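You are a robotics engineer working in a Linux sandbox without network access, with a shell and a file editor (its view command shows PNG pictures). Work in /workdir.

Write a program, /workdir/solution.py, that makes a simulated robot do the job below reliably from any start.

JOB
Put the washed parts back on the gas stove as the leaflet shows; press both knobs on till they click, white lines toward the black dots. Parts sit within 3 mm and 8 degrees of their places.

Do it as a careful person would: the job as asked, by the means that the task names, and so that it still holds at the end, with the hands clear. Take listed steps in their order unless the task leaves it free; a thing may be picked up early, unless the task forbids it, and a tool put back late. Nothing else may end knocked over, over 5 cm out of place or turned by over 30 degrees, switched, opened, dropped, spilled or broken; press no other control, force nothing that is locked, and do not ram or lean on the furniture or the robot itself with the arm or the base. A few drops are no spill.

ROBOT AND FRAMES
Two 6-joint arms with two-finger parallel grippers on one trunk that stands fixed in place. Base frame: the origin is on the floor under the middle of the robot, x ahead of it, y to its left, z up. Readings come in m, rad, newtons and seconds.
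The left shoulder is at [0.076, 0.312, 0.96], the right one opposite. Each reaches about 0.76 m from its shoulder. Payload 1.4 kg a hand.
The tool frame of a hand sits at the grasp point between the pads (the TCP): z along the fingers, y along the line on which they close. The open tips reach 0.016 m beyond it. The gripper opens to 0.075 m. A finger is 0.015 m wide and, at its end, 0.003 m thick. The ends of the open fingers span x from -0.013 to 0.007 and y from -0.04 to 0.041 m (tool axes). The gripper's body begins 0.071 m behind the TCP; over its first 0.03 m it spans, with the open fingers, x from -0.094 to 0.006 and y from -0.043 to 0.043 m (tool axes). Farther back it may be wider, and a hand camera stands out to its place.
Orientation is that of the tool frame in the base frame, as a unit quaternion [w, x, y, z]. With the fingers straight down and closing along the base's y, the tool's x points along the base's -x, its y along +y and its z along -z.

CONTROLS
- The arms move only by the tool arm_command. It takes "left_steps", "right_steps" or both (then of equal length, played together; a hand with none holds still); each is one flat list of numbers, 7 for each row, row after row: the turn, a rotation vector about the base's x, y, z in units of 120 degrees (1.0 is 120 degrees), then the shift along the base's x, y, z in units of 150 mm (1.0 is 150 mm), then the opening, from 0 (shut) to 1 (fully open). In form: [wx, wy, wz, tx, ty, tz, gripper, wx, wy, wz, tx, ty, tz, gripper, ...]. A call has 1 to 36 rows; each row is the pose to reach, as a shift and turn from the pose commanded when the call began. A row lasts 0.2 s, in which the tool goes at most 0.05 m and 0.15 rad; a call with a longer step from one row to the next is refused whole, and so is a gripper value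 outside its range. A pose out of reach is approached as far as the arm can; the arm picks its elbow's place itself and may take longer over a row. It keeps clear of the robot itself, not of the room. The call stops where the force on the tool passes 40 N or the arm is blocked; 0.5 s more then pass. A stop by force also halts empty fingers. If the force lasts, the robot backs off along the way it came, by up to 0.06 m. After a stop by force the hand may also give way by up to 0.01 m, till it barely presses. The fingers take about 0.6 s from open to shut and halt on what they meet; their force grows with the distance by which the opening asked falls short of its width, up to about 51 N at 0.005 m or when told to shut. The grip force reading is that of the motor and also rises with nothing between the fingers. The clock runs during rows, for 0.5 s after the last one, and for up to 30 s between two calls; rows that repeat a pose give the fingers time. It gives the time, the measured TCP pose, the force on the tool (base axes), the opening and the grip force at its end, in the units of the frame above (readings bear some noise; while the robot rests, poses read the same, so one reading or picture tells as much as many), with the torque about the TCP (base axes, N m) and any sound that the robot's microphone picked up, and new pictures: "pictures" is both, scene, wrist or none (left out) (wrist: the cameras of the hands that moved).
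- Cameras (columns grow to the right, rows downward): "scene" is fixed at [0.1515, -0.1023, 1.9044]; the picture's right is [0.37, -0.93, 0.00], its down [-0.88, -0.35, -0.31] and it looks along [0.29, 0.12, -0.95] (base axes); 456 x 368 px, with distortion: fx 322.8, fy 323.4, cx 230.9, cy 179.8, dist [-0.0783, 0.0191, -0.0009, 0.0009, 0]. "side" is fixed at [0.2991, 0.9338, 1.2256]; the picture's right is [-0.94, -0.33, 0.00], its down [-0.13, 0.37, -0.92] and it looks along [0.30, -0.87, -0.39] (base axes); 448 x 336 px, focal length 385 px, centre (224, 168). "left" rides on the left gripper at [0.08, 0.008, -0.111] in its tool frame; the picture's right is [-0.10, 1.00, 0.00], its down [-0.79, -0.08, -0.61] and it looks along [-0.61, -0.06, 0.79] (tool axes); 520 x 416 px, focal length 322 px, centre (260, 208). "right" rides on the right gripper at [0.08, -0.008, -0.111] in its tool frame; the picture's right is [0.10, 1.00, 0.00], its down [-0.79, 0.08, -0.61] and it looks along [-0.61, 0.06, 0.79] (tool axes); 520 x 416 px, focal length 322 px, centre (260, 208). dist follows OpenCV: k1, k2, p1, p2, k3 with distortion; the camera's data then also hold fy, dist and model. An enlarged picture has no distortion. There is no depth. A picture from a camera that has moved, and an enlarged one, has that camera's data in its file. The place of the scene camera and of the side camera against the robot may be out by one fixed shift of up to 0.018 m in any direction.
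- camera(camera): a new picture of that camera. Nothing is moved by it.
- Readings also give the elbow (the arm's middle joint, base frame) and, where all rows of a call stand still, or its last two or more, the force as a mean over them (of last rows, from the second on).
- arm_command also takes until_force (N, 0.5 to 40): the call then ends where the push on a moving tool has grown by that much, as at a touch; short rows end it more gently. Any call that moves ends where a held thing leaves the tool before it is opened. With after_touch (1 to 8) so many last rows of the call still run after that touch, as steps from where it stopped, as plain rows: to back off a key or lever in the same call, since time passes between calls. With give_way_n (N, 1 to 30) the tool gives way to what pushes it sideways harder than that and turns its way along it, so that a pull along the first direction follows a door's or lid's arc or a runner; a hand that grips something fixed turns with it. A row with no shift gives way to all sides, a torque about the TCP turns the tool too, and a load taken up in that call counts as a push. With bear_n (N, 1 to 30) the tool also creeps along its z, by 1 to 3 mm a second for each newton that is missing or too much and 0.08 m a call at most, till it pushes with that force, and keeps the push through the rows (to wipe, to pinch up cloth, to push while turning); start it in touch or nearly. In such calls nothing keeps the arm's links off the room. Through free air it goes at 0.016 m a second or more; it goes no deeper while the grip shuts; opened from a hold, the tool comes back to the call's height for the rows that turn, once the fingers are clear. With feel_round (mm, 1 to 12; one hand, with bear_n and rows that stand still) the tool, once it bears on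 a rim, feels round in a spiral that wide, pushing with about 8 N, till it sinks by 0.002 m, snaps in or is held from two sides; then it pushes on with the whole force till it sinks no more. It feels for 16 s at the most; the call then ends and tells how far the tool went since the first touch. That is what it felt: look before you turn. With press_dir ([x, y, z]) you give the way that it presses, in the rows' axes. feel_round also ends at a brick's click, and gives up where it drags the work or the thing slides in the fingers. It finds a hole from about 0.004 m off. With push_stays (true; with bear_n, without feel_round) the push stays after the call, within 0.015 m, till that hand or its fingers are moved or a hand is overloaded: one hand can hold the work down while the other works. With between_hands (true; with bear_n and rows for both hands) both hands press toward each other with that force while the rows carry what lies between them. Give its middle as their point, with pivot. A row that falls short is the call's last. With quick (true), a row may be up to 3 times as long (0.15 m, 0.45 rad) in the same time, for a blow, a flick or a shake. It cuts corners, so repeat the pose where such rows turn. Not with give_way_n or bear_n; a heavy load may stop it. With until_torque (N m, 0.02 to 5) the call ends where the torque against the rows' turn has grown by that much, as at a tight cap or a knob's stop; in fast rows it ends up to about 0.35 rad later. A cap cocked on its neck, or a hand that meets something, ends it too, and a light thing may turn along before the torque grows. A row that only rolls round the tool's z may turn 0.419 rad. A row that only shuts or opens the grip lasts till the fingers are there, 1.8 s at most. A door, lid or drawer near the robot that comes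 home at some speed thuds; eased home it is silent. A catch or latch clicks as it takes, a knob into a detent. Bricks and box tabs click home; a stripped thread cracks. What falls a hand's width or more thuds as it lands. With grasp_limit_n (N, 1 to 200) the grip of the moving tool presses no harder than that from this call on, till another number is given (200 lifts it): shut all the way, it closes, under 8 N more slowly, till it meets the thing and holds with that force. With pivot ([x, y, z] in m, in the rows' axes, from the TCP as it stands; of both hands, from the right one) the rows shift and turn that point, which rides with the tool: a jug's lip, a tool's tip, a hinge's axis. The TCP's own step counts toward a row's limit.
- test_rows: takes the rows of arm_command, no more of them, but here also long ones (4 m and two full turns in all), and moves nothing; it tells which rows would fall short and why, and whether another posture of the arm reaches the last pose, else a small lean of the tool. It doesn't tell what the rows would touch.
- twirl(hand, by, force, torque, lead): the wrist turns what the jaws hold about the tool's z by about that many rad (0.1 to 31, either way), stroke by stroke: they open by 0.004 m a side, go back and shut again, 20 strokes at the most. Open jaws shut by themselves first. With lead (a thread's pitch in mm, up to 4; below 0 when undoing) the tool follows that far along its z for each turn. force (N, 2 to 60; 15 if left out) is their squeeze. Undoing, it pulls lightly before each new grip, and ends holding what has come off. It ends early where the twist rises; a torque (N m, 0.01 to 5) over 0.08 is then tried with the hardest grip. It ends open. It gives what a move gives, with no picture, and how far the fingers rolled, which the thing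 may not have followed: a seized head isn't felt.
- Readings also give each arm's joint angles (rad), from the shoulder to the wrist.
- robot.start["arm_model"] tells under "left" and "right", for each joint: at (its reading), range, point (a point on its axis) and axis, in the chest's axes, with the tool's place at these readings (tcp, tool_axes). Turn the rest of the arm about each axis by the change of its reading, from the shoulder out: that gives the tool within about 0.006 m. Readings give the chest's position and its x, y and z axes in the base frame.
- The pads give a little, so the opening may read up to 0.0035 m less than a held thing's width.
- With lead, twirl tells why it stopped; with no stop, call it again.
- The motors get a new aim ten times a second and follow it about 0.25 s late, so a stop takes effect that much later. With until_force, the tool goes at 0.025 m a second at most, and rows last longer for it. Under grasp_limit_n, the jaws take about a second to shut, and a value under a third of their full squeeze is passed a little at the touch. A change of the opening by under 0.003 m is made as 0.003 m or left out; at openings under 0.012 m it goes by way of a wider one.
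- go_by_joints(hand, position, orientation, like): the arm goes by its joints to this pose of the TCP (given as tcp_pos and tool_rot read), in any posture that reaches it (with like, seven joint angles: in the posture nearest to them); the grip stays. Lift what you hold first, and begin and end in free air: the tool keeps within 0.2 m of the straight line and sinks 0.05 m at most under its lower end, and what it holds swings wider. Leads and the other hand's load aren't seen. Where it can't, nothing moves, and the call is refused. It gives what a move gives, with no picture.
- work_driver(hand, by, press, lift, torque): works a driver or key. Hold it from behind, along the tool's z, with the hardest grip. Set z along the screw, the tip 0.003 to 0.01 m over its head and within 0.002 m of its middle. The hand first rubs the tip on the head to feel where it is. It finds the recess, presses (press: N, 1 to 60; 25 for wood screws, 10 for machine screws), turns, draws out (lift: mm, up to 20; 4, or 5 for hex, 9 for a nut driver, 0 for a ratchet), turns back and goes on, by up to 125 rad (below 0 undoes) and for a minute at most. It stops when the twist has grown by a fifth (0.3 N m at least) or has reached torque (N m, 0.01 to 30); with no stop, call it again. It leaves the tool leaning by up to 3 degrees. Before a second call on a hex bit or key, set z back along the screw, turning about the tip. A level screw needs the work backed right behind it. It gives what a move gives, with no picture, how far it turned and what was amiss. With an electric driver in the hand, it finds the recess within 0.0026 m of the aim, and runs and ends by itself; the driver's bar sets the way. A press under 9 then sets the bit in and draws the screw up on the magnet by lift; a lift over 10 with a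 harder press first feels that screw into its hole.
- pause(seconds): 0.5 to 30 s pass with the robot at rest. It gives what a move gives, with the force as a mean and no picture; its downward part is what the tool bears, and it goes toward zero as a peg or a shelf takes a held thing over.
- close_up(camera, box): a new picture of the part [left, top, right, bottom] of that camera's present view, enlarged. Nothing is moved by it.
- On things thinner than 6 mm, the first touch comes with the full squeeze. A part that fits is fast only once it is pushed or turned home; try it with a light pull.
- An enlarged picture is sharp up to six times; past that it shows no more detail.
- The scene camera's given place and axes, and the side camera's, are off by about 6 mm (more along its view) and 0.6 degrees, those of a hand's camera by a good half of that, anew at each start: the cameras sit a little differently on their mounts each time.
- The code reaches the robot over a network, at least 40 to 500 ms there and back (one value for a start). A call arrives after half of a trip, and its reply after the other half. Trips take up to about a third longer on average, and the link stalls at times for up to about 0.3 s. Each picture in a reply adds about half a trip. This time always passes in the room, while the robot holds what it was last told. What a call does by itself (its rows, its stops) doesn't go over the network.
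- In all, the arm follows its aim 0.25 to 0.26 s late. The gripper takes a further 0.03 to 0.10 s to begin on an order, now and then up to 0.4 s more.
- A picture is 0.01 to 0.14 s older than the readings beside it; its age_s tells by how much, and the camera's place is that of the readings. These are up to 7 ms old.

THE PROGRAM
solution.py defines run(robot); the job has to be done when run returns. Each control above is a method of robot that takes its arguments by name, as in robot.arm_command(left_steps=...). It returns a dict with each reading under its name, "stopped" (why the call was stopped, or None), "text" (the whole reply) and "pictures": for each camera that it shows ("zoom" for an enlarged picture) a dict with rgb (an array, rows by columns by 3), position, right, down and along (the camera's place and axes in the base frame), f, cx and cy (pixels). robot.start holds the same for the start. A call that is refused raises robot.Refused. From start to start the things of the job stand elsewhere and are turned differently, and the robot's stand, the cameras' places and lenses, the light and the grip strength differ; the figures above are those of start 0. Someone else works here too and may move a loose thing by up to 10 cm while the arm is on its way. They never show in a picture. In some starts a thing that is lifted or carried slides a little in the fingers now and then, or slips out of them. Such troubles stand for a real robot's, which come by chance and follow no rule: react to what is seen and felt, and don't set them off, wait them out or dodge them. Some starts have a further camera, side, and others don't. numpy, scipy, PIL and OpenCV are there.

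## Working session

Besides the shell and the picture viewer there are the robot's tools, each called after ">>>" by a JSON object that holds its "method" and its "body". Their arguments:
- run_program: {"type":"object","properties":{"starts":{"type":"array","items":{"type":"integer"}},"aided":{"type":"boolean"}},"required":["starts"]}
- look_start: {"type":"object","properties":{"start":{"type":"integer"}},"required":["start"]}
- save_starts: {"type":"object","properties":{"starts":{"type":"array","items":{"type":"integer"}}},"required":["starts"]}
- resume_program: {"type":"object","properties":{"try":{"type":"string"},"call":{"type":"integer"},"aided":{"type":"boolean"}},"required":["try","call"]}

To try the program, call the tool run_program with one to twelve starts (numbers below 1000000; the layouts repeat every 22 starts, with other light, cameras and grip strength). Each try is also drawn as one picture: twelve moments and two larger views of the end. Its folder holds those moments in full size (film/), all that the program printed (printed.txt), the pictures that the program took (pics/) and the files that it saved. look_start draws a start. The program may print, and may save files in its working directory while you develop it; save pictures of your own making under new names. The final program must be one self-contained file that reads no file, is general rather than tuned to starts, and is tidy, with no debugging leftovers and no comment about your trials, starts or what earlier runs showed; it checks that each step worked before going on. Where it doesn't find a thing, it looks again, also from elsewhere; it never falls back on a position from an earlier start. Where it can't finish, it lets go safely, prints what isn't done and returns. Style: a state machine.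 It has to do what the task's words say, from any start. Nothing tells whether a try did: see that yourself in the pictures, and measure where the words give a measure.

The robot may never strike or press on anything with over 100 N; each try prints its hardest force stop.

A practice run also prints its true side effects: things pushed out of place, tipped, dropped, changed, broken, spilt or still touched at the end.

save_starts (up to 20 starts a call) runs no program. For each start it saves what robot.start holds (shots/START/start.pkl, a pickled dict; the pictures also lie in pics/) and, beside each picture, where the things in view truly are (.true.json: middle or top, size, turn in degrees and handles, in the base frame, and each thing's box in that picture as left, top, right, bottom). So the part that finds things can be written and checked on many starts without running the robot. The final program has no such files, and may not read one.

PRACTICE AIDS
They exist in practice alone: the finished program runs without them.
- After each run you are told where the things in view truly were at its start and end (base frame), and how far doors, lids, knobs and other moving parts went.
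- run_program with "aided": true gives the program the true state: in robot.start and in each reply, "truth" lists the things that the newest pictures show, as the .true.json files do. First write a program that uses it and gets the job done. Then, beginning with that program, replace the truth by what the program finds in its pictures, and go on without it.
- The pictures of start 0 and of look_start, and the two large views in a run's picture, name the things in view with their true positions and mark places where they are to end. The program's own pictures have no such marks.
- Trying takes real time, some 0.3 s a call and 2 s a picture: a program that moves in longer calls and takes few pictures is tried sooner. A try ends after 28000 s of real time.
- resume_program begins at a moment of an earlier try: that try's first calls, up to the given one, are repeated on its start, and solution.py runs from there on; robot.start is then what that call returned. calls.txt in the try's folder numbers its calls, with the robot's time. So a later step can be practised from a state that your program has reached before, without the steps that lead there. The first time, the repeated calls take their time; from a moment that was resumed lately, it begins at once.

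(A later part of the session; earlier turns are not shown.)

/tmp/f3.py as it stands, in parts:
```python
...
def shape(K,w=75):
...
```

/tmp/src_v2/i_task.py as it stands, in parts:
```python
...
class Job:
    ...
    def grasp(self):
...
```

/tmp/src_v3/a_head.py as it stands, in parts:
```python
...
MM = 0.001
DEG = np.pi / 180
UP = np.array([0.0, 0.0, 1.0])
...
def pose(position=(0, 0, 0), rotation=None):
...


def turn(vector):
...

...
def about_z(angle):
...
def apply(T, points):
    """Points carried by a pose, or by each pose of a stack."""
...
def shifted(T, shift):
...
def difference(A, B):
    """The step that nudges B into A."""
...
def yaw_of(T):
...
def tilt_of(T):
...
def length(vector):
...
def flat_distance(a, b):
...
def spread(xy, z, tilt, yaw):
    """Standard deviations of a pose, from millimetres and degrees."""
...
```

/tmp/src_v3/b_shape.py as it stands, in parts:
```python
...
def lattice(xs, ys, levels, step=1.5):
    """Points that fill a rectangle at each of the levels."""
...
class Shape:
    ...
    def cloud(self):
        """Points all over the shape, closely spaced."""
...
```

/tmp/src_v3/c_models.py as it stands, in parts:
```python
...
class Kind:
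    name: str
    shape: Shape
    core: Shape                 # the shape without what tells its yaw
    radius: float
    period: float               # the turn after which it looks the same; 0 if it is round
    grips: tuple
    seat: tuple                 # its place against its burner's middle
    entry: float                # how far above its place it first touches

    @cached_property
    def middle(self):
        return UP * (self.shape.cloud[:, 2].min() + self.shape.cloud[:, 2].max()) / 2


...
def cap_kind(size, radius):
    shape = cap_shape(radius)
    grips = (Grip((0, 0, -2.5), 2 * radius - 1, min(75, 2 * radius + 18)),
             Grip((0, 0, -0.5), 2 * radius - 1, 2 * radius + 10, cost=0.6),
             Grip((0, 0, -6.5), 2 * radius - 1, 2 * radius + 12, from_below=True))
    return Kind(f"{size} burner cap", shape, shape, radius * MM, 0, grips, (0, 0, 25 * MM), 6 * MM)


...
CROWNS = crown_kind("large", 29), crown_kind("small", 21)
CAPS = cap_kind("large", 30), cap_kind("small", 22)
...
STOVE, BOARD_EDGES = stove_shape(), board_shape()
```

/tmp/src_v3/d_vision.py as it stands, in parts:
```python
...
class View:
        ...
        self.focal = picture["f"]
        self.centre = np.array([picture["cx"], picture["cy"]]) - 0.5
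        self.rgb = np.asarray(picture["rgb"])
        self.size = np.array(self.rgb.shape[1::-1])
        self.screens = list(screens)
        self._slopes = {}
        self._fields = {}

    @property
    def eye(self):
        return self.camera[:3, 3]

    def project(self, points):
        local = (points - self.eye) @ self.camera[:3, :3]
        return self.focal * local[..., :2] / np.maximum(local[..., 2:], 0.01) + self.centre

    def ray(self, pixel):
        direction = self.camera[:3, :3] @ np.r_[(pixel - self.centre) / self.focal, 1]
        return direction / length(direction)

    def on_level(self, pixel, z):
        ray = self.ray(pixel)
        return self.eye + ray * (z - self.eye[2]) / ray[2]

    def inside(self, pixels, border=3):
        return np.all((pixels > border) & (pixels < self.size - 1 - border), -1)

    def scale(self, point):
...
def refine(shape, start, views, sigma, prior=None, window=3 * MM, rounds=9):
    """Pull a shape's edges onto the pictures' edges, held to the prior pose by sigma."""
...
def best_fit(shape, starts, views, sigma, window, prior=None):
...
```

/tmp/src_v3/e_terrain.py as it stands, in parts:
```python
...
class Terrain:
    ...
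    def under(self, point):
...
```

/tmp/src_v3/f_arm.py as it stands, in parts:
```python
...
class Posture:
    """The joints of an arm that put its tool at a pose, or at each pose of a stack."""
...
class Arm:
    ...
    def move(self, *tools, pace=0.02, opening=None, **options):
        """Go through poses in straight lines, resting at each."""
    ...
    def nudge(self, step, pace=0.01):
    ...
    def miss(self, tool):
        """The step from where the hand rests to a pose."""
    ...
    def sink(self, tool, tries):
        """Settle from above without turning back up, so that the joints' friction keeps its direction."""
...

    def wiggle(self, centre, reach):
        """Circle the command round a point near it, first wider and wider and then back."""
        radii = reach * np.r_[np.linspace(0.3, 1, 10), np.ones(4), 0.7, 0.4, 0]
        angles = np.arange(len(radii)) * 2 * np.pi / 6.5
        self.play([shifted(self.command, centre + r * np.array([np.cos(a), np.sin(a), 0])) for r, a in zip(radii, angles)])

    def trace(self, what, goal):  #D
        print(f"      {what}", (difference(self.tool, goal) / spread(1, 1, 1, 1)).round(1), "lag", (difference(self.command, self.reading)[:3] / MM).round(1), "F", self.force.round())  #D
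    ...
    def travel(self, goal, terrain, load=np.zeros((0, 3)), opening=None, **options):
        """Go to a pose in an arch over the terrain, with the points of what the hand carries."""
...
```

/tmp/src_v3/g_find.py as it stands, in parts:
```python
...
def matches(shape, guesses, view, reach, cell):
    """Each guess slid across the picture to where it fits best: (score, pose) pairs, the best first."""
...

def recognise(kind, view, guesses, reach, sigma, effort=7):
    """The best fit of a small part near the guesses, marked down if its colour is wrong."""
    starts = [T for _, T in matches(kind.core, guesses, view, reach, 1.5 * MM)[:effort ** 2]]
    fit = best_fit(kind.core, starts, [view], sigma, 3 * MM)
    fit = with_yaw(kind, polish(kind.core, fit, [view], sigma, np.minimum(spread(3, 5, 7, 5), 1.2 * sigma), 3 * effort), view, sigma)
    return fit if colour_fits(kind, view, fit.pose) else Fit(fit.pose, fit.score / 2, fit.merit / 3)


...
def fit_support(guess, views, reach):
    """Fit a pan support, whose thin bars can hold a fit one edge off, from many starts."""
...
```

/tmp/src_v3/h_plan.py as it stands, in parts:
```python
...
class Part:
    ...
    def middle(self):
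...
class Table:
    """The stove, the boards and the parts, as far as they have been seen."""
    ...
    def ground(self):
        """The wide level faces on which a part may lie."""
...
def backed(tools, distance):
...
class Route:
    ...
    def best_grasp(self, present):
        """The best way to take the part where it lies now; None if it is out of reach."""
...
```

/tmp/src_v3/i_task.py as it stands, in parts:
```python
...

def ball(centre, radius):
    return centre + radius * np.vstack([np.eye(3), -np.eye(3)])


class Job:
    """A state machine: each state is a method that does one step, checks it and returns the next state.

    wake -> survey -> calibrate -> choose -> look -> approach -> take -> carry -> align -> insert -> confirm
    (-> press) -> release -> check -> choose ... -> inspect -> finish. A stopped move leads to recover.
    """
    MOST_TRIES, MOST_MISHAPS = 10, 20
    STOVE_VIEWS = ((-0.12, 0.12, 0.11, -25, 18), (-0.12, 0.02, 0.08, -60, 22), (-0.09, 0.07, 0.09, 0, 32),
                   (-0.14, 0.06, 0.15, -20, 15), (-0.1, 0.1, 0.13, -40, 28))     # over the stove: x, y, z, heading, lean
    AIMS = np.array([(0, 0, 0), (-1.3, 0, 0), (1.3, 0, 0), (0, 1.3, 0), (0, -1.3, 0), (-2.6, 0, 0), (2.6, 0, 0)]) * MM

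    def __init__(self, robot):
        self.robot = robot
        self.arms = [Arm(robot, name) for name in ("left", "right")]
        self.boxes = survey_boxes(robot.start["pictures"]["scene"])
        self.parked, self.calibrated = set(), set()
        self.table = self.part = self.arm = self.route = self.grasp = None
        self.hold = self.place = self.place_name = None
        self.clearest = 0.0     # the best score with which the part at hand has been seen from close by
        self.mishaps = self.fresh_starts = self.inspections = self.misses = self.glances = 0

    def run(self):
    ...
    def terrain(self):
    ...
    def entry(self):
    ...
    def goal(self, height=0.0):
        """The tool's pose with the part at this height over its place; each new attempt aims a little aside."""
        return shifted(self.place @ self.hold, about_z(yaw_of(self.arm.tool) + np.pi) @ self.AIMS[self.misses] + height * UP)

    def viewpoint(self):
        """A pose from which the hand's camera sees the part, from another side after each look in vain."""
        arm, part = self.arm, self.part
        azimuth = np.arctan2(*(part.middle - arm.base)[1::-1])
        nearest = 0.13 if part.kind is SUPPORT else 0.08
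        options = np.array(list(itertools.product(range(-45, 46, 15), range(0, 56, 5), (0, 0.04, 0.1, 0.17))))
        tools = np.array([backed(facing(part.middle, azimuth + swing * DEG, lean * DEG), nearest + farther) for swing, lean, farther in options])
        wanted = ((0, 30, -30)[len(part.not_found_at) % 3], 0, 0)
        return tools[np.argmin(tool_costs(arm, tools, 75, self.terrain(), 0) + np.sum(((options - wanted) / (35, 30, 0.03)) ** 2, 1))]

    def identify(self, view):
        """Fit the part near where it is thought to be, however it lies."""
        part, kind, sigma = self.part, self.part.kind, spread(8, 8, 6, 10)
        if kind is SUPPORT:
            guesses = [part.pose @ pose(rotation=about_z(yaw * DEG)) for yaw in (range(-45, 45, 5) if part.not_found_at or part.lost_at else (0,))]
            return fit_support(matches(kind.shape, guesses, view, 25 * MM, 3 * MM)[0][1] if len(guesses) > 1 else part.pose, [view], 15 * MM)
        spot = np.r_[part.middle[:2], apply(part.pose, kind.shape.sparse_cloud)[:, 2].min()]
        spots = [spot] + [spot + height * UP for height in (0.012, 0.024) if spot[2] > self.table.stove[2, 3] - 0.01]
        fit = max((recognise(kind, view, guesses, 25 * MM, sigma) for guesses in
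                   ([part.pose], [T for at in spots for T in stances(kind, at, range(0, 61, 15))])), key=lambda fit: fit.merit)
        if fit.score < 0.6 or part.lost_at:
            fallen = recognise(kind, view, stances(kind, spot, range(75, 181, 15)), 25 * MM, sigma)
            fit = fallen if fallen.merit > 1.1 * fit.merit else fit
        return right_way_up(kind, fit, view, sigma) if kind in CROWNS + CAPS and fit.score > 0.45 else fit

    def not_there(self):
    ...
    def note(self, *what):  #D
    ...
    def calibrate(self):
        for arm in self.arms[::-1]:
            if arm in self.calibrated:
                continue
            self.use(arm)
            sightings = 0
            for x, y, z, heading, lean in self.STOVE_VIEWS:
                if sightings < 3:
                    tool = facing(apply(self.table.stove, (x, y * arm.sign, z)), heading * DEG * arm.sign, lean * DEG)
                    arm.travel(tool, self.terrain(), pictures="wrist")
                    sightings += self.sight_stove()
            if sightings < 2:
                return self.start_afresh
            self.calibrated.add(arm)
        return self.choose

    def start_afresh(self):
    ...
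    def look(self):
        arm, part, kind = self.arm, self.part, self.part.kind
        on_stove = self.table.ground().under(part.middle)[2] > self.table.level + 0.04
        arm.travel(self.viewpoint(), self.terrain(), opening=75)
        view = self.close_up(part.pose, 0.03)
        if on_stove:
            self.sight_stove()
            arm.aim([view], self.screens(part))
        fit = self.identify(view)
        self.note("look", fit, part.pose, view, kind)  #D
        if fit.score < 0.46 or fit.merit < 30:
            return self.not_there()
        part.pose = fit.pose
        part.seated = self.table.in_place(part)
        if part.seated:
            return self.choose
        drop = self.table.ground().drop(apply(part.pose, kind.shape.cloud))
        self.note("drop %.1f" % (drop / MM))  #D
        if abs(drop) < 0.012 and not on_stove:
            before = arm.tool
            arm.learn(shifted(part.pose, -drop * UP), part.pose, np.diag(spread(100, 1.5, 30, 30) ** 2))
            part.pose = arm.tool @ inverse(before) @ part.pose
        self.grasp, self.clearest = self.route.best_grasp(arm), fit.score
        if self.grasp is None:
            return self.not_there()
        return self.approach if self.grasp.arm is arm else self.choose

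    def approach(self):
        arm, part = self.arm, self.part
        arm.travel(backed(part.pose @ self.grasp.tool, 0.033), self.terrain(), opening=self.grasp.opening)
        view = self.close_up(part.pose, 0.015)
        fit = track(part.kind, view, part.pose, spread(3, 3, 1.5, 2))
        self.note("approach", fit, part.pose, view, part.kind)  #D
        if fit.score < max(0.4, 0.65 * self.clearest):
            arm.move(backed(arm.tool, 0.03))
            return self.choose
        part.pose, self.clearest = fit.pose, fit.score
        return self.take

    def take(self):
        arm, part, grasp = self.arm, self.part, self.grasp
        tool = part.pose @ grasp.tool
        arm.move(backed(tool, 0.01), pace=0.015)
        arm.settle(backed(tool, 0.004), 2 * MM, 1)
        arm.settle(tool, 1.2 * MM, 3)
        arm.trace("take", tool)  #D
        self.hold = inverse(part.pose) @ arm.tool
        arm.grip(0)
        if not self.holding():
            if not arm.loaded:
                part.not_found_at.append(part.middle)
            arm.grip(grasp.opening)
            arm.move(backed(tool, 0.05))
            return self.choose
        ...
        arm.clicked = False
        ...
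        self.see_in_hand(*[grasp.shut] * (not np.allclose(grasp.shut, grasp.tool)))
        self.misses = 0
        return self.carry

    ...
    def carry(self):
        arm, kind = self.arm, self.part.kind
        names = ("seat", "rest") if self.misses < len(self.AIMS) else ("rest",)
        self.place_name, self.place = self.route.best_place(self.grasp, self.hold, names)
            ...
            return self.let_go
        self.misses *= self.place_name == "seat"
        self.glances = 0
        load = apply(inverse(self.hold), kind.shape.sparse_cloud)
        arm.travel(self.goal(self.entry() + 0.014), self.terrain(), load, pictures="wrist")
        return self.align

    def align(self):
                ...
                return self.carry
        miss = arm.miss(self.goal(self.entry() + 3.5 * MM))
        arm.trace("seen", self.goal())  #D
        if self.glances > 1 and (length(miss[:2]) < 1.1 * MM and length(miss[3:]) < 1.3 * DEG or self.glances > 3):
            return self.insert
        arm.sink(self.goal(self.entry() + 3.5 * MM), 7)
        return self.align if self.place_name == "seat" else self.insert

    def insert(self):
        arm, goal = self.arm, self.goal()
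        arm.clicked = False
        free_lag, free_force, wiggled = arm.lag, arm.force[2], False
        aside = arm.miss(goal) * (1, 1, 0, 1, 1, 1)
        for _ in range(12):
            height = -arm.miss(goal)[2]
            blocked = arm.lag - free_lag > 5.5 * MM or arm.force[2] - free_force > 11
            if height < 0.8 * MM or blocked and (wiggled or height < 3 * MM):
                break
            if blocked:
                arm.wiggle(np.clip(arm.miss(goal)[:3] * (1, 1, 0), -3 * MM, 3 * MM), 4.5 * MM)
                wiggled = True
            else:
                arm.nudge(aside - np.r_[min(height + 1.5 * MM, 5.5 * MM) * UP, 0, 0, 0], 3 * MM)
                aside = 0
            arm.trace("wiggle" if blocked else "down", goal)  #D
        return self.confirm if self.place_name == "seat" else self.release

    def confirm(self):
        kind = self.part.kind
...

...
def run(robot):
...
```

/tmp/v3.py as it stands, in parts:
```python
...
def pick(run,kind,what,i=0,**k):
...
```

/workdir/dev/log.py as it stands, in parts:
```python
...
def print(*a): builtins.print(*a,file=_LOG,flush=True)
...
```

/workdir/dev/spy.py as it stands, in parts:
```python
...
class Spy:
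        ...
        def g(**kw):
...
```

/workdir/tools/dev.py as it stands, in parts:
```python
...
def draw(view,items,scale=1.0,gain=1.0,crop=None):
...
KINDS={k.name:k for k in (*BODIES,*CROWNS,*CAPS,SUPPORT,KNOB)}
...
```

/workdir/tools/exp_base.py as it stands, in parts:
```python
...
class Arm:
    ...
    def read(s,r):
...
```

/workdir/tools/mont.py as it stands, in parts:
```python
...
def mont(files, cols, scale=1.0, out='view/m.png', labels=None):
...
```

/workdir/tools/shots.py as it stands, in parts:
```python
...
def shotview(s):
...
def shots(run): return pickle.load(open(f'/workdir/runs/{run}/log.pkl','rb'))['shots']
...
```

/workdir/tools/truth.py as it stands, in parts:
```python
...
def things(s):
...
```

View /workdir/view/m.png

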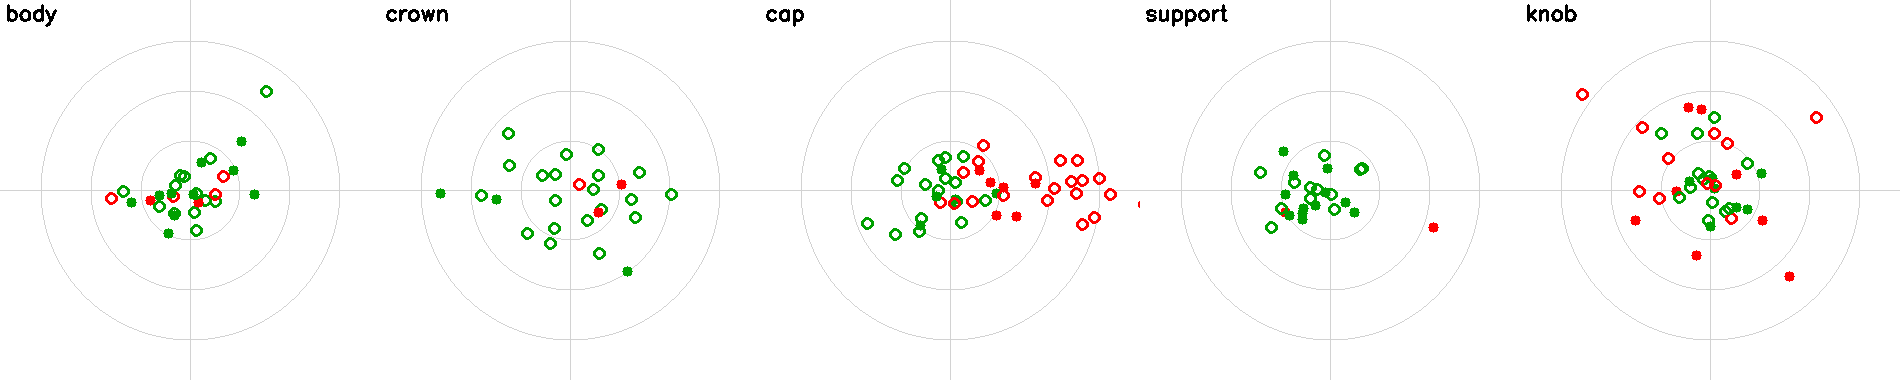

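```bash
cd /workdir && cat > tools/pick.py <<'E'
"""usage: pick.py SCALE RUN:lo-hi[:what] ... overlays of several runs in one picture"""
exec(open('/workdir/tools/shots.py').read().split("if __name__")[0])
sc=float(sys.argv[1]); ims=[];labs=[]
for a in sys.argv[2:]:
    run,rng,*w=a.split(':'); lo,hi=(list(map(int,rng.split('-')))*2)[:2]
    for s in shots(run):
        if lo<=s['n']<=hi and (s['what']!='stove' if not w else s['what'].startswith(w[0])):
            v=shotview(s); items=[(KINDS[s['kind']].shape,s['pose'])] if s['pose'] is not None and s['kind'] else [(STOVE,s['stove'])]
            ims.append(draw(v,items,sc,1.4)); labs.append(f"{run.split('start')[1]} #{s['n']} {s['what']}")
mont(ims,min(len(ims),int(1900/(520*sc))),labels=labs)
E
rm -f view/m.png; python tools/pick.py 0.6 015_start13:221-236 015_start2:199-214 015_start3:127-160:look 015_start8:275-312:look 015_start19:76-110:look
```

```text
(no output)
```

View /workdir/view/m.png

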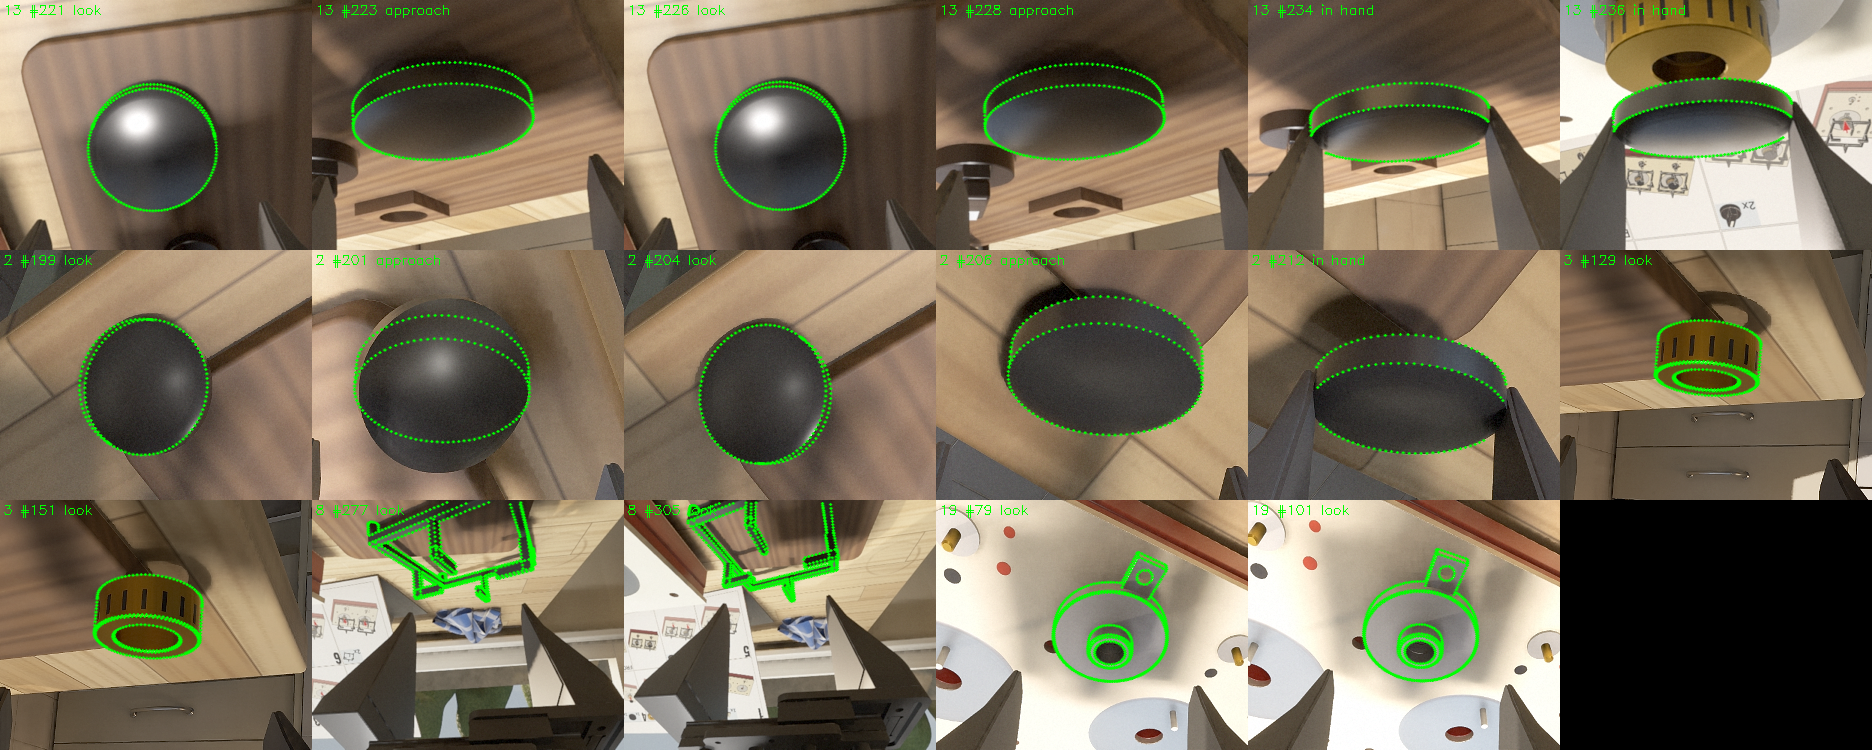

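```bash
cd /workdir && python - <<'E'
import sys; sys.path.insert(0,'tools')
from truth import things
import collections
known=('burner','pan support','gas knob','gas stove','parts board')
for s in range(40):
    o=[t for t in things(s) if not any(k in t['name'] for k in known)]
    print(s,'; '.join(f"{t['name']} {t['centre']} {t['size']}" for t in o)[:260])
E
python - <<'E'
import cv2,numpy as np
ims=[cv2.imread(f'/workdir/shots/{s}/pics/000_scene.png') for s in (0,22,2,24,5,27,8,30,16,38,15,37)]
ims=[cv2.resize(i,(456,368)) for i in ims]
cv2.imwrite('/workdir/view/m.png',np.vstack([np.hstack(ims[k:k+4]) for k in (0,4,8)]))
E
```

```text
0 
1 
2 
3 
4 
5 
6 
7 
8 
9 
10 
11 
12 
13 
14 
15 
16 
17 
18 
19 
20 
21 
22 
23 
24 
25 
26 
27 
28 
29 
30 
31 
32 
33 
34 
35 
36 
37 
38 
39 
```

View /workdir/view/m.png

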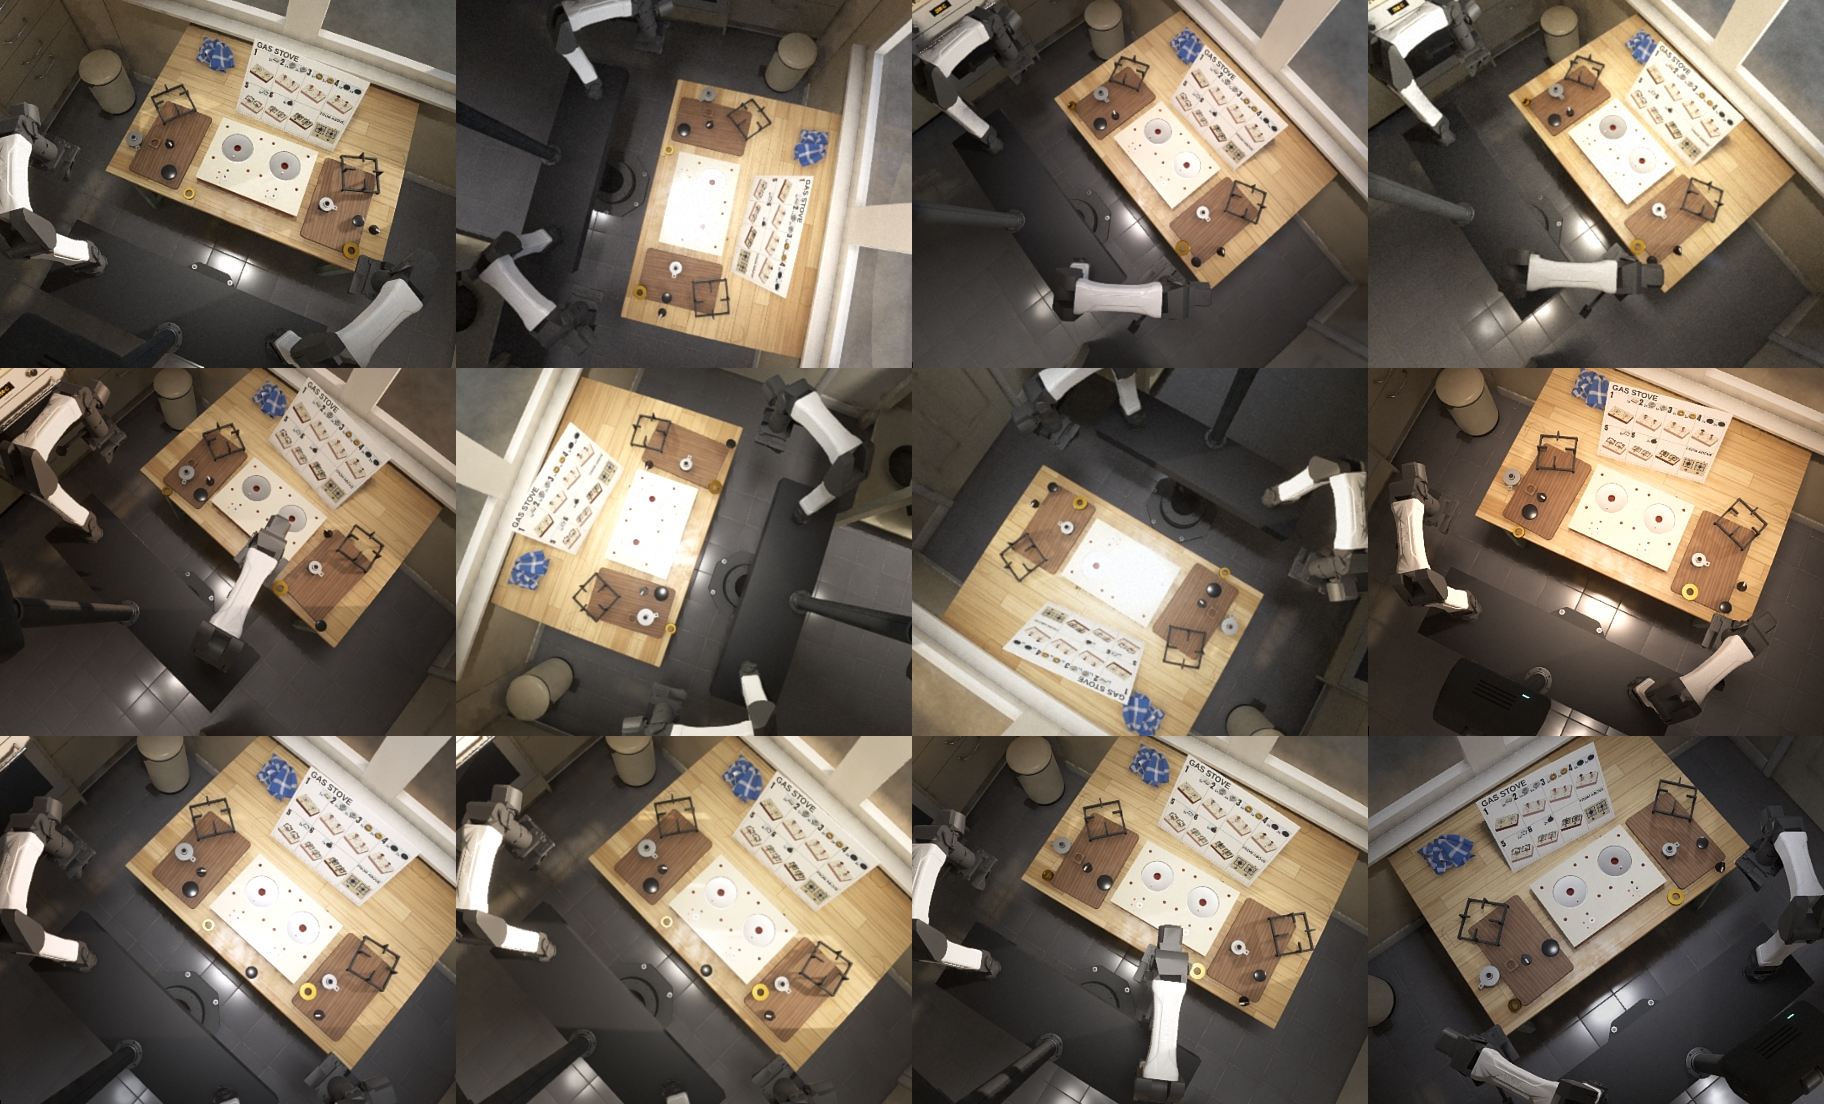

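```bash
cd /workdir && python - <<'E'
p='src/c_models.py'; s=open(p).read()
s=s.replace("""    entry: float                # how far above its place it first touches
""","""    entry: float                # how far above its place it first touches
    short: float = 0.0          # how far short to aim, so that the yielding wrist slides it forward into its hole
""")
s=s.replace("grips, (0, 0, 25 * MM), 6 * MM)","grips, (0, 0, 25 * MM), 6 * MM, 1.2 * MM)")
open(p,'w').write(s)

p='src/f_arm.py'; s=open(p).read()
a=s.index("    def wiggle("); b=s.index("    def trace(")
s=s[:a]+s[b:]
open(p,'w').write(s)

p='src/i_task.py'; s=open(p).read()
s=s.replace('''def ball(centre, radius):
    return centre + radius * np.vstack([np.eye(3), -np.eye(3)])
''','''def ball(centre, radius):
    return centre + radius * np.vstack([np.eye(3), -np.eye(3)])


def likeliest_hole(expected, stuck_at):
    """The spot near the expected one at which a hidden hole most likely lies, given where a part did not go in."""
    spots = expected + lattice((-4, 4), (-4, 4), (0,), 0.25) * MM

    def bell(centre, width):
        return np.exp(-0.5 * np.sum((spots - centre)[:, :2] ** 2, 1) / width ** 2)

    return spots[np.argmax(bell(expected, 1.3 * MM) * np.prod([1 - 0.6 * bell(spot, 0.7 * MM) for spot in stuck_at], 0))]
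''')
s=s.replace("    MOST_TRIES, MOST_MISHAPS = 10, 20\n","    MOST_TRIES, MOST_MISSES, MOST_MISHAPS = 12, 7, 20\n")
a=s.index("    AIMS = "); b=s.index("\n",a)
s=s[:a]+s[b+1:]
s=s.replace("len(self.AIMS)","self.MOST_MISSES")
s=s.replace("""        self.mishaps = self.fresh""","""        self.stuck_at = []      # where, beside its place, it has failed to go in
        self.mishaps = self.fresh""")
s=s.replace('''        """The tool's pose with the part at this height over its place; each new attempt aims a little aside."""
        return shifted(self.place @ self.hold, about_z(yaw_of(self.arm.tool) + np.pi) @ self.AIMS[self.misses] + height * UP)
''','''        """The tool's pose with the part at this height over its place."""
        return shifted(self.place @ self.hold, height * UP)

    def aim(self, height=0.0):
        """The goal, moved to where the part is most likely to go in."""
        forward = Posture(self.arm.base, self.goal()).out
        return shifted(self.goal(height), likeliest_hole(-self.part.kind.short * forward, self.stuck_at))
''')
s=s.replace("wanted = ((0, 30, -30)[len(part.not_found_at) % 3], 0, 0)","wanted = ((-30, 0, 30)[part.tries % 3], 0, 0)")
s=s.replace("from another side after each look in vain.","from another side at each try.")
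s=s.replace("        self.misses = 0\n        return self.carry","        self.misses, self.stuck_at = 0, []\n        return self.carry")
s=s.replace("        self.misses *= self.place_name == \"seat\"\n","")
s=s.replace("arm.travel(self.goal(self.entry() + 0.014)","arm.travel(self.aim(self.entry() + 0.014)")
s=s.replace("miss = arm.miss(self.goal(self.entry() + 3.5 * MM))\n","hover = self.aim(self.entry() + 3.5 * MM)\n        miss = arm.miss(hover)\n")
s=s.replace("arm.sink(self.goal(self.entry() + 3.5 * MM), 7)","arm.sink(hover, 7)")
a=s.index("    def insert(self):"); b=s.index("    def confirm(self):")
s=s[:a]+'''    def insert(self):
        arm, goal = self.arm, self.goal()
        arm.clicked = False
        free_lag, free_force = arm.lag, arm.force[2]
        step = arm.miss(self.aim()) * (1, 1, 0, 1, 1, 1)
        offset = -arm.miss(goal)[:3]
        for _ in range(12):
            step[2] = -min(offset[2] + 1.5 * MM, 5.5 * MM)
            arm.nudge(step, 3 * MM)
            arm.trace("down", goal)  #D
            step, offset = np.zeros(6), -arm.miss(goal)[:3]
            touching = offset[2] < self.entry() + MM
            self.stuck_at += [offset] * int(touching)
            skidding = touching and flat_distance(offset, self.stuck_at[-1] * 0) > 3.5 * MM
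            if offset[2] < 0.8 * MM or skidding or arm.lag - free_lag > 5.5 * MM or arm.force[2] - free_force > 11:
                break
        return self.confirm if self.place_name == "seat" else self.release

'''+s[b:]
s=s.replace("""            touching = offset[2] < self.entry() + MM
            self.stuck_at += [offset] * int(touching)
            skidding = touching and flat_distance(offset, self.stuck_at[-1] * 0) > 3.5 * MM
            if offset[2] < 0.8 * MM or skidding or arm.lag - free_lag > 5.5 * MM or arm.force[2] - free_force > 11:
                break
""","""            touched += [offset] if offset[2] < self.entry() + MM else []
            skidding = touched and flat_distance(offset, touched[0]) > 3 * MM
            if offset[2] < 0.8 * MM or skidding or arm.lag - free_lag > 5.5 * MM or arm.force[2] - free_force > 11:
                break
        self.stuck_at += touched or [offset]
""")
s=s.replace("        offset = -arm.miss(goal)[:3]\n        for _ in range(12):\n            step[2]","        offset, touched = -arm.miss(goal)[:3], []\n        for _ in range(12):\n            step[2]")
# approach
s=s.replace("""        if fit.score < max(0.4, 0.65 * self.clearest):
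            arm.move(backed(arm.tool, 0.03))
            return self.choose
""","""        if fit.score < max(0.38, 0.55 * self.clearest):
            arm.move(backed(arm.tool, 0.04))
            return self.glimpse
""")
s=s.replace("""        arm, part, kind = self.arm, self.part, self.part.kind
        on_stove = self.table.ground().under(part.middle)[2] > self.table.level + 0.04
        arm.travel(self.viewpoint(), self.terrain(), opening=75)
        view""","""        arm, part, kind = self.arm, self.part, self.part.kind
        on_stove = self.table.ground().under(part.middle)[2] > self.table.level + 0.04
        arm.travel(self.viewpoint(), self.terrain(), opening=75)
        view""")
s=s.replace("            return self.glimpse\n","            return self.choose\n")
open(p,'w').write(s)
E
grep -n "stuck_at\|misses" src/i_task.py
```

```text
8:def likeliest_hole(expected, stuck_at):
15:    return spots[np.argmax(bell(expected, 1.3 * MM) * np.prod([1 - 0.6 * bell(spot, 0.7 * MM) for spot in stuck_at], 0))]
36:        self.stuck_at = []      # where, beside its place, it has failed to go in
37:        self.mishaps = self.fresh_starts = self.inspections = self.misses = self.glances = 0
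130:        return shifted(self.goal(height), likeliest_hole(-self.part.kind.short * forward, self.stuck_at))
286:        self.misses, self.stuck_at = 0, []
293:        names = ("seat", "rest") if self.misses < self.MOST_MISSES else ("rest",)
335:        self.stuck_at += touched or [offset]
360:        self.misses += 1
362:        return self.align if self.misses < self.MOST_MISSES else self.carry
397:        if not arm.loaded or not self.holding() or self.misses >= self.MOST_MISSES or self.mishaps >= self.MOST_MISHAPS:
399:        self.misses += 3
```

```bash
cd /workdir && python - <<'E'
p='src/g_find.py'; s=open(p).read()
s=s.replace('''def recognise(kind''','''def mirrored(kind, T, view):
    """A disc tipped the other way about the line of sight, where it looks much the same."""
    top = apply(T, UP * kind.shape.cloud[:, 2].max())
    R = turn(np.pi * (top - view.eye) / length(top - view.eye))
    return pose(top - R @ top, R) @ T


def recognise(kind''')
s=s.replace("""    fit = best_fit(kind.core, starts, [view], sigma, 3 * MM)
    fit = with_yaw""","""    fit = best_fit(kind.core, starts, [view], sigma, 3 * MM)
    if not kind.period:
        fit = best_fit(kind.core, [fit.pose, mirrored(kind, fit.pose, view)], [view], sigma, 2 * MM)
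    fit = with_yaw""")
open(p,'w').write(s)
E
cat > /tmp/id3.py <<'E'
exec(open('/workdir/tools/shots.py').read().split("if __name__")[0])
for run in sys.argv[1:]:
    for s in shots(run):
        if s['what']!='look' or not ('cap' in s['kind'] or 'crown' in s['kind']): continue
        v=shotview(s); k=KINDS[s['kind']]
        j=Job.__new__(Job); j.table=Table(s['stove'],[]); j.part=Part(k,1,s['ref'])
        f=j.identify(v); g=refine(k.shape,s['pose'],[v],spread(1,1,1,1),window=MM)
        d=np.arccos(np.clip(f.pose[:3,2]@s['pose'][:3,2],-1,1))/DEG
        if d>3 or f.merit<g.merit-5: print(run[-2:],s['n'],k.name,f's{f.score:.2f} m{f.merit:.0f} t{tilt_of(f.pose)/DEG:.0f} was m{g.merit:.0f} t{tilt_of(s["pose"])/DEG:.0f} diff {d:.0f}')
E
(python /tmp/id3.py 015_start{0,2,3,5,6,8} > /tmp/a.txt 2>&1 &) ; python /tmp/id3.py 015_start{13,15,16,17,18,19}; sleep 8; cat /tmp/a.txt
```

```text
16 205 small burner cap s0.50 m35 t45 was m30 t0 diff 45
t2 199 small burner cap s0.77 m71 t40 was m63 t29 diff 43
```

```bash
cd /workdir && grep -n "#205\|#207" runs/015_start16/log.txt | head; cat > /tmp/id4.py <<'E'
exec(open('/workdir/tools/shots.py').read().split("if __name__")[0])
ims=[]
for s in shots('015_start16'):
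    if s['what']=='look' and s['n']==205:
        v=shotview(s); k=KINDS[s['kind']]
        j=Job.__new__(Job); j.table=Table(s['stove'],[]); j.part=Part(k,1,s['ref'])
        f=j.identify(v); print(difference(f.pose,s['ref'])/spread(1,1,1,1))
        ims+=[draw(v,[],1.2,2.0),draw(v,[(k.shape,f.pose)],1.2,2.0),draw(v,[(k.shape,s['pose'])],1.2,2.0)]
mont(ims,3)
E
rm -f view/m.png; python /tmp/id4.py
```

```text
264:  #205 look s0.51 m31 [-1.2 -1.4 1.0 1.5 1.1 -2.1] tilt0
265:  #205 drop 1.3
266:#205 approach g0 lean40 w74.5 F[-6 -4 1] c0.6 tw0
267:  #207 approach s0.55 m31 [1.6 3.3 -1.7 0.2 -0.4 0.0] tilt1
268:#207 take
[   1.3337    0.3624    2.1037   59.4277   35.5093 -164.3748]
```

View /workdir/view/m.png

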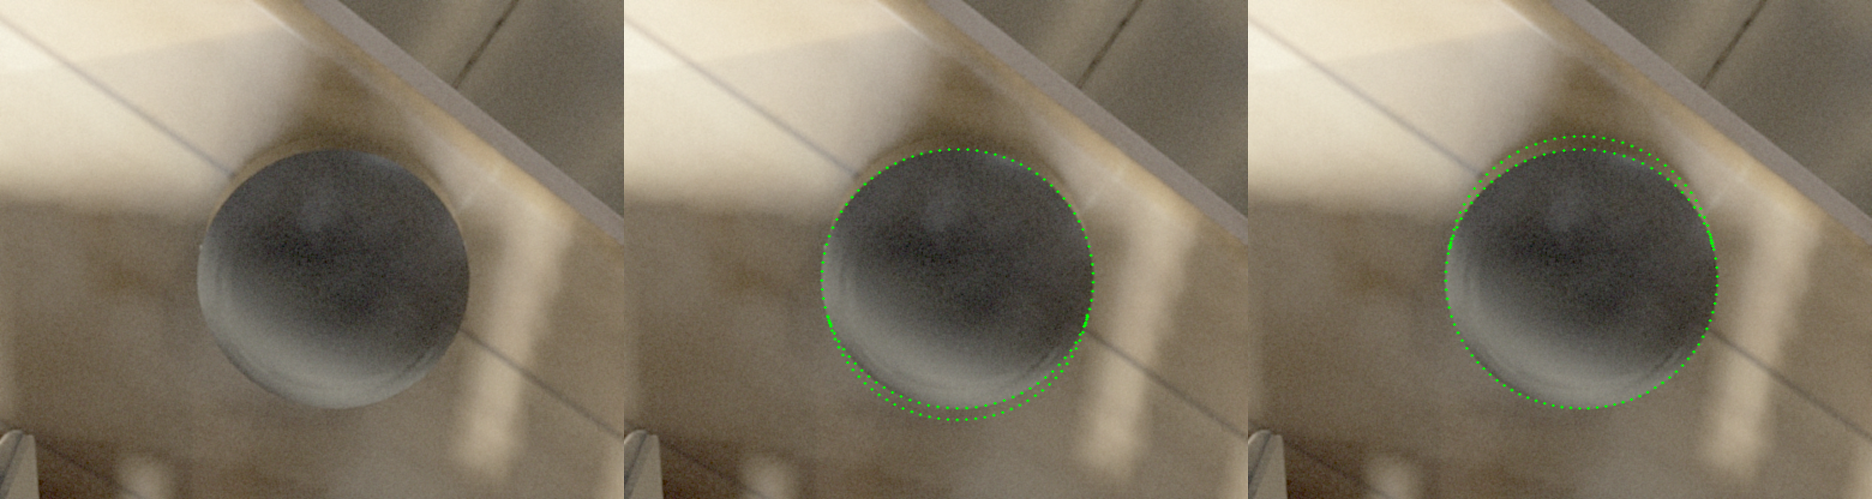

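```bash
cd /workdir && python - <<'E'
p='src/d_vision.py'; s=open(p).read()
s=s.replace('''    @property
    def covariance(self):
        return np.linalg.inv(self.information''','''    @property
    def credit(self):
        """The merit, less a toll for lying aslant, which loose parts seldom do."""
        return self.merit - 12 * np.sin(tilt_of(self.pose))

    @property
    def convincing(self):
        return self.score > 0.43 and self.merit > 18

    @property
    def covariance(self):
        return np.linalg.inv(self.information''')
open(p,'w').write(s)
p='src/g_find.py'; s=open(p).read()
s=s.replace("""        fit = best_fit(kind.core, [fit.pose, mirrored(kind, fit.pose, view)], [view], sigma, 2 * MM)
""","""        fit = max(fit, refine(kind.core, mirrored(kind, fit.pose, view), [view], sigma, window=2 * MM), key=lambda f: f.credit)
""")
open(p,'w').write(s)
p='src/i_task.py'; s=open(p).read()
s=s.replace("range(0, 61, 15))])), key=lambda fit: fit.merit)","range(0, 61, 15))])), key=lambda fit: fit.credit)")
s=s.replace("fit = fallen if fallen.merit > 1.1 * fit.merit else fit","fit = fallen if fallen.credit > 1.1 * fit.credit + 3 else fit")
s=s.replace("if kind in CROWNS + CAPS and fit.score > 0.45 else fit","if kind in CROWNS + CAPS and fit.convincing else fit")
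s=s.replace("        if fit.score < 0.46 or fit.merit < 30:\n","        if not fit.convincing:\n")
s=s.replace("""        self.grasp, self.clearest = self.route.best_grasp(arm), fit.score
        if self.grasp is None:
            return self.not_there()
        return self.approach if self.grasp.arm is arm else self.choose
""","""        self.clearest = fit.score
        return self.plan

    def plan(self):
        self.grasp = self.route.best_grasp(self.arm)
        if self.grasp is None:
            return self.not_there()
        return self.approach if self.grasp.arm is self.arm else self.choose
""")
s=s.replace("""        if fit.score < max(0.38, 0.55 * self.clearest):
            arm.move(backed(arm.tool, 0.04))
            return self.choose
        part.pose, self.clearest = fit.pose, fit.score
        return self.take
""","""        if fit.score > max(0.38, 0.55 * self.clearest):
            part.pose, self.clearest = fit.pose, fit.score
            return self.take
        fit = self.identify(view)
        self.note("second look", fit, part.pose, view, part.kind)  #D
        arm.move(backed(arm.tool, 0.04))
        if not fit.convincing or part.tries >= self.MOST_TRIES:
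            return self.choose
        part.pose, part.tries = fit.pose, part.tries + 1
        return self.plan
""")
s=s.replace("choose -> look -> approach -> take -> carry -> align -> insert -> confirm\n    (-> press)","choose -> look -> plan -> approach -> take -> carry -> align -> insert\n    -> confirm (-> press)")
open(p,'w').write(s)
E
grep -n "matches(kind.shape, guesses, view, 25" src/i_task.py
(python /tmp/id3.py 015_start{0,2,3,5,6,8} > /tmp/a.txt 2>&1 &) ; python /tmp/id3.py 015_start{13,15,16,17,18,19}; sleep 8; cat /tmp/a.txt
```

```text
147:            return fit_support(matches(kind.shape, guesses, view, 25 * MM, 3 * MM)[0][1] if len(guesses) > 1 else part.pose, [view], 15 * MM)
```

```bash
cd /workdir && cat /tmp/a.txt; python - <<'E'
p='src/i_task.py'; s=open(p).read()
a=s.index("            guesses = [part.pose @ pose(rotation=about_z(yaw * DEG)) for yaw in (range(-45"); b=s.index("        spot = np.r_[part.middle[:2]")
s=s[:a]+"""            turned = [part.pose @ pose(rotation=about_z(yaw * DEG)) for yaw in range(-45, 45, 5)]
            guesses = [part.pose] + [T for _, T in matches(kind.shape, turned, view, 25 * MM, 3 * MM)[:1]]
            return max((fit_support(T, [view], 15 * MM) for T in guesses), key=lambda fit: fit.merit)
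"""+s[b:]
open(p,'w').write(s)
E
python /tmp/id3.py 015_start2
```

```text
t2 199 small burner cap s0.77 m71 t40 was m63 t29 diff 43
t8 182 large burner cap s0.16 m-17 t35 was m-16 t79 diff 77
t2 199 small burner cap s0.77 m71 t40 was m63 t29 diff 43
```

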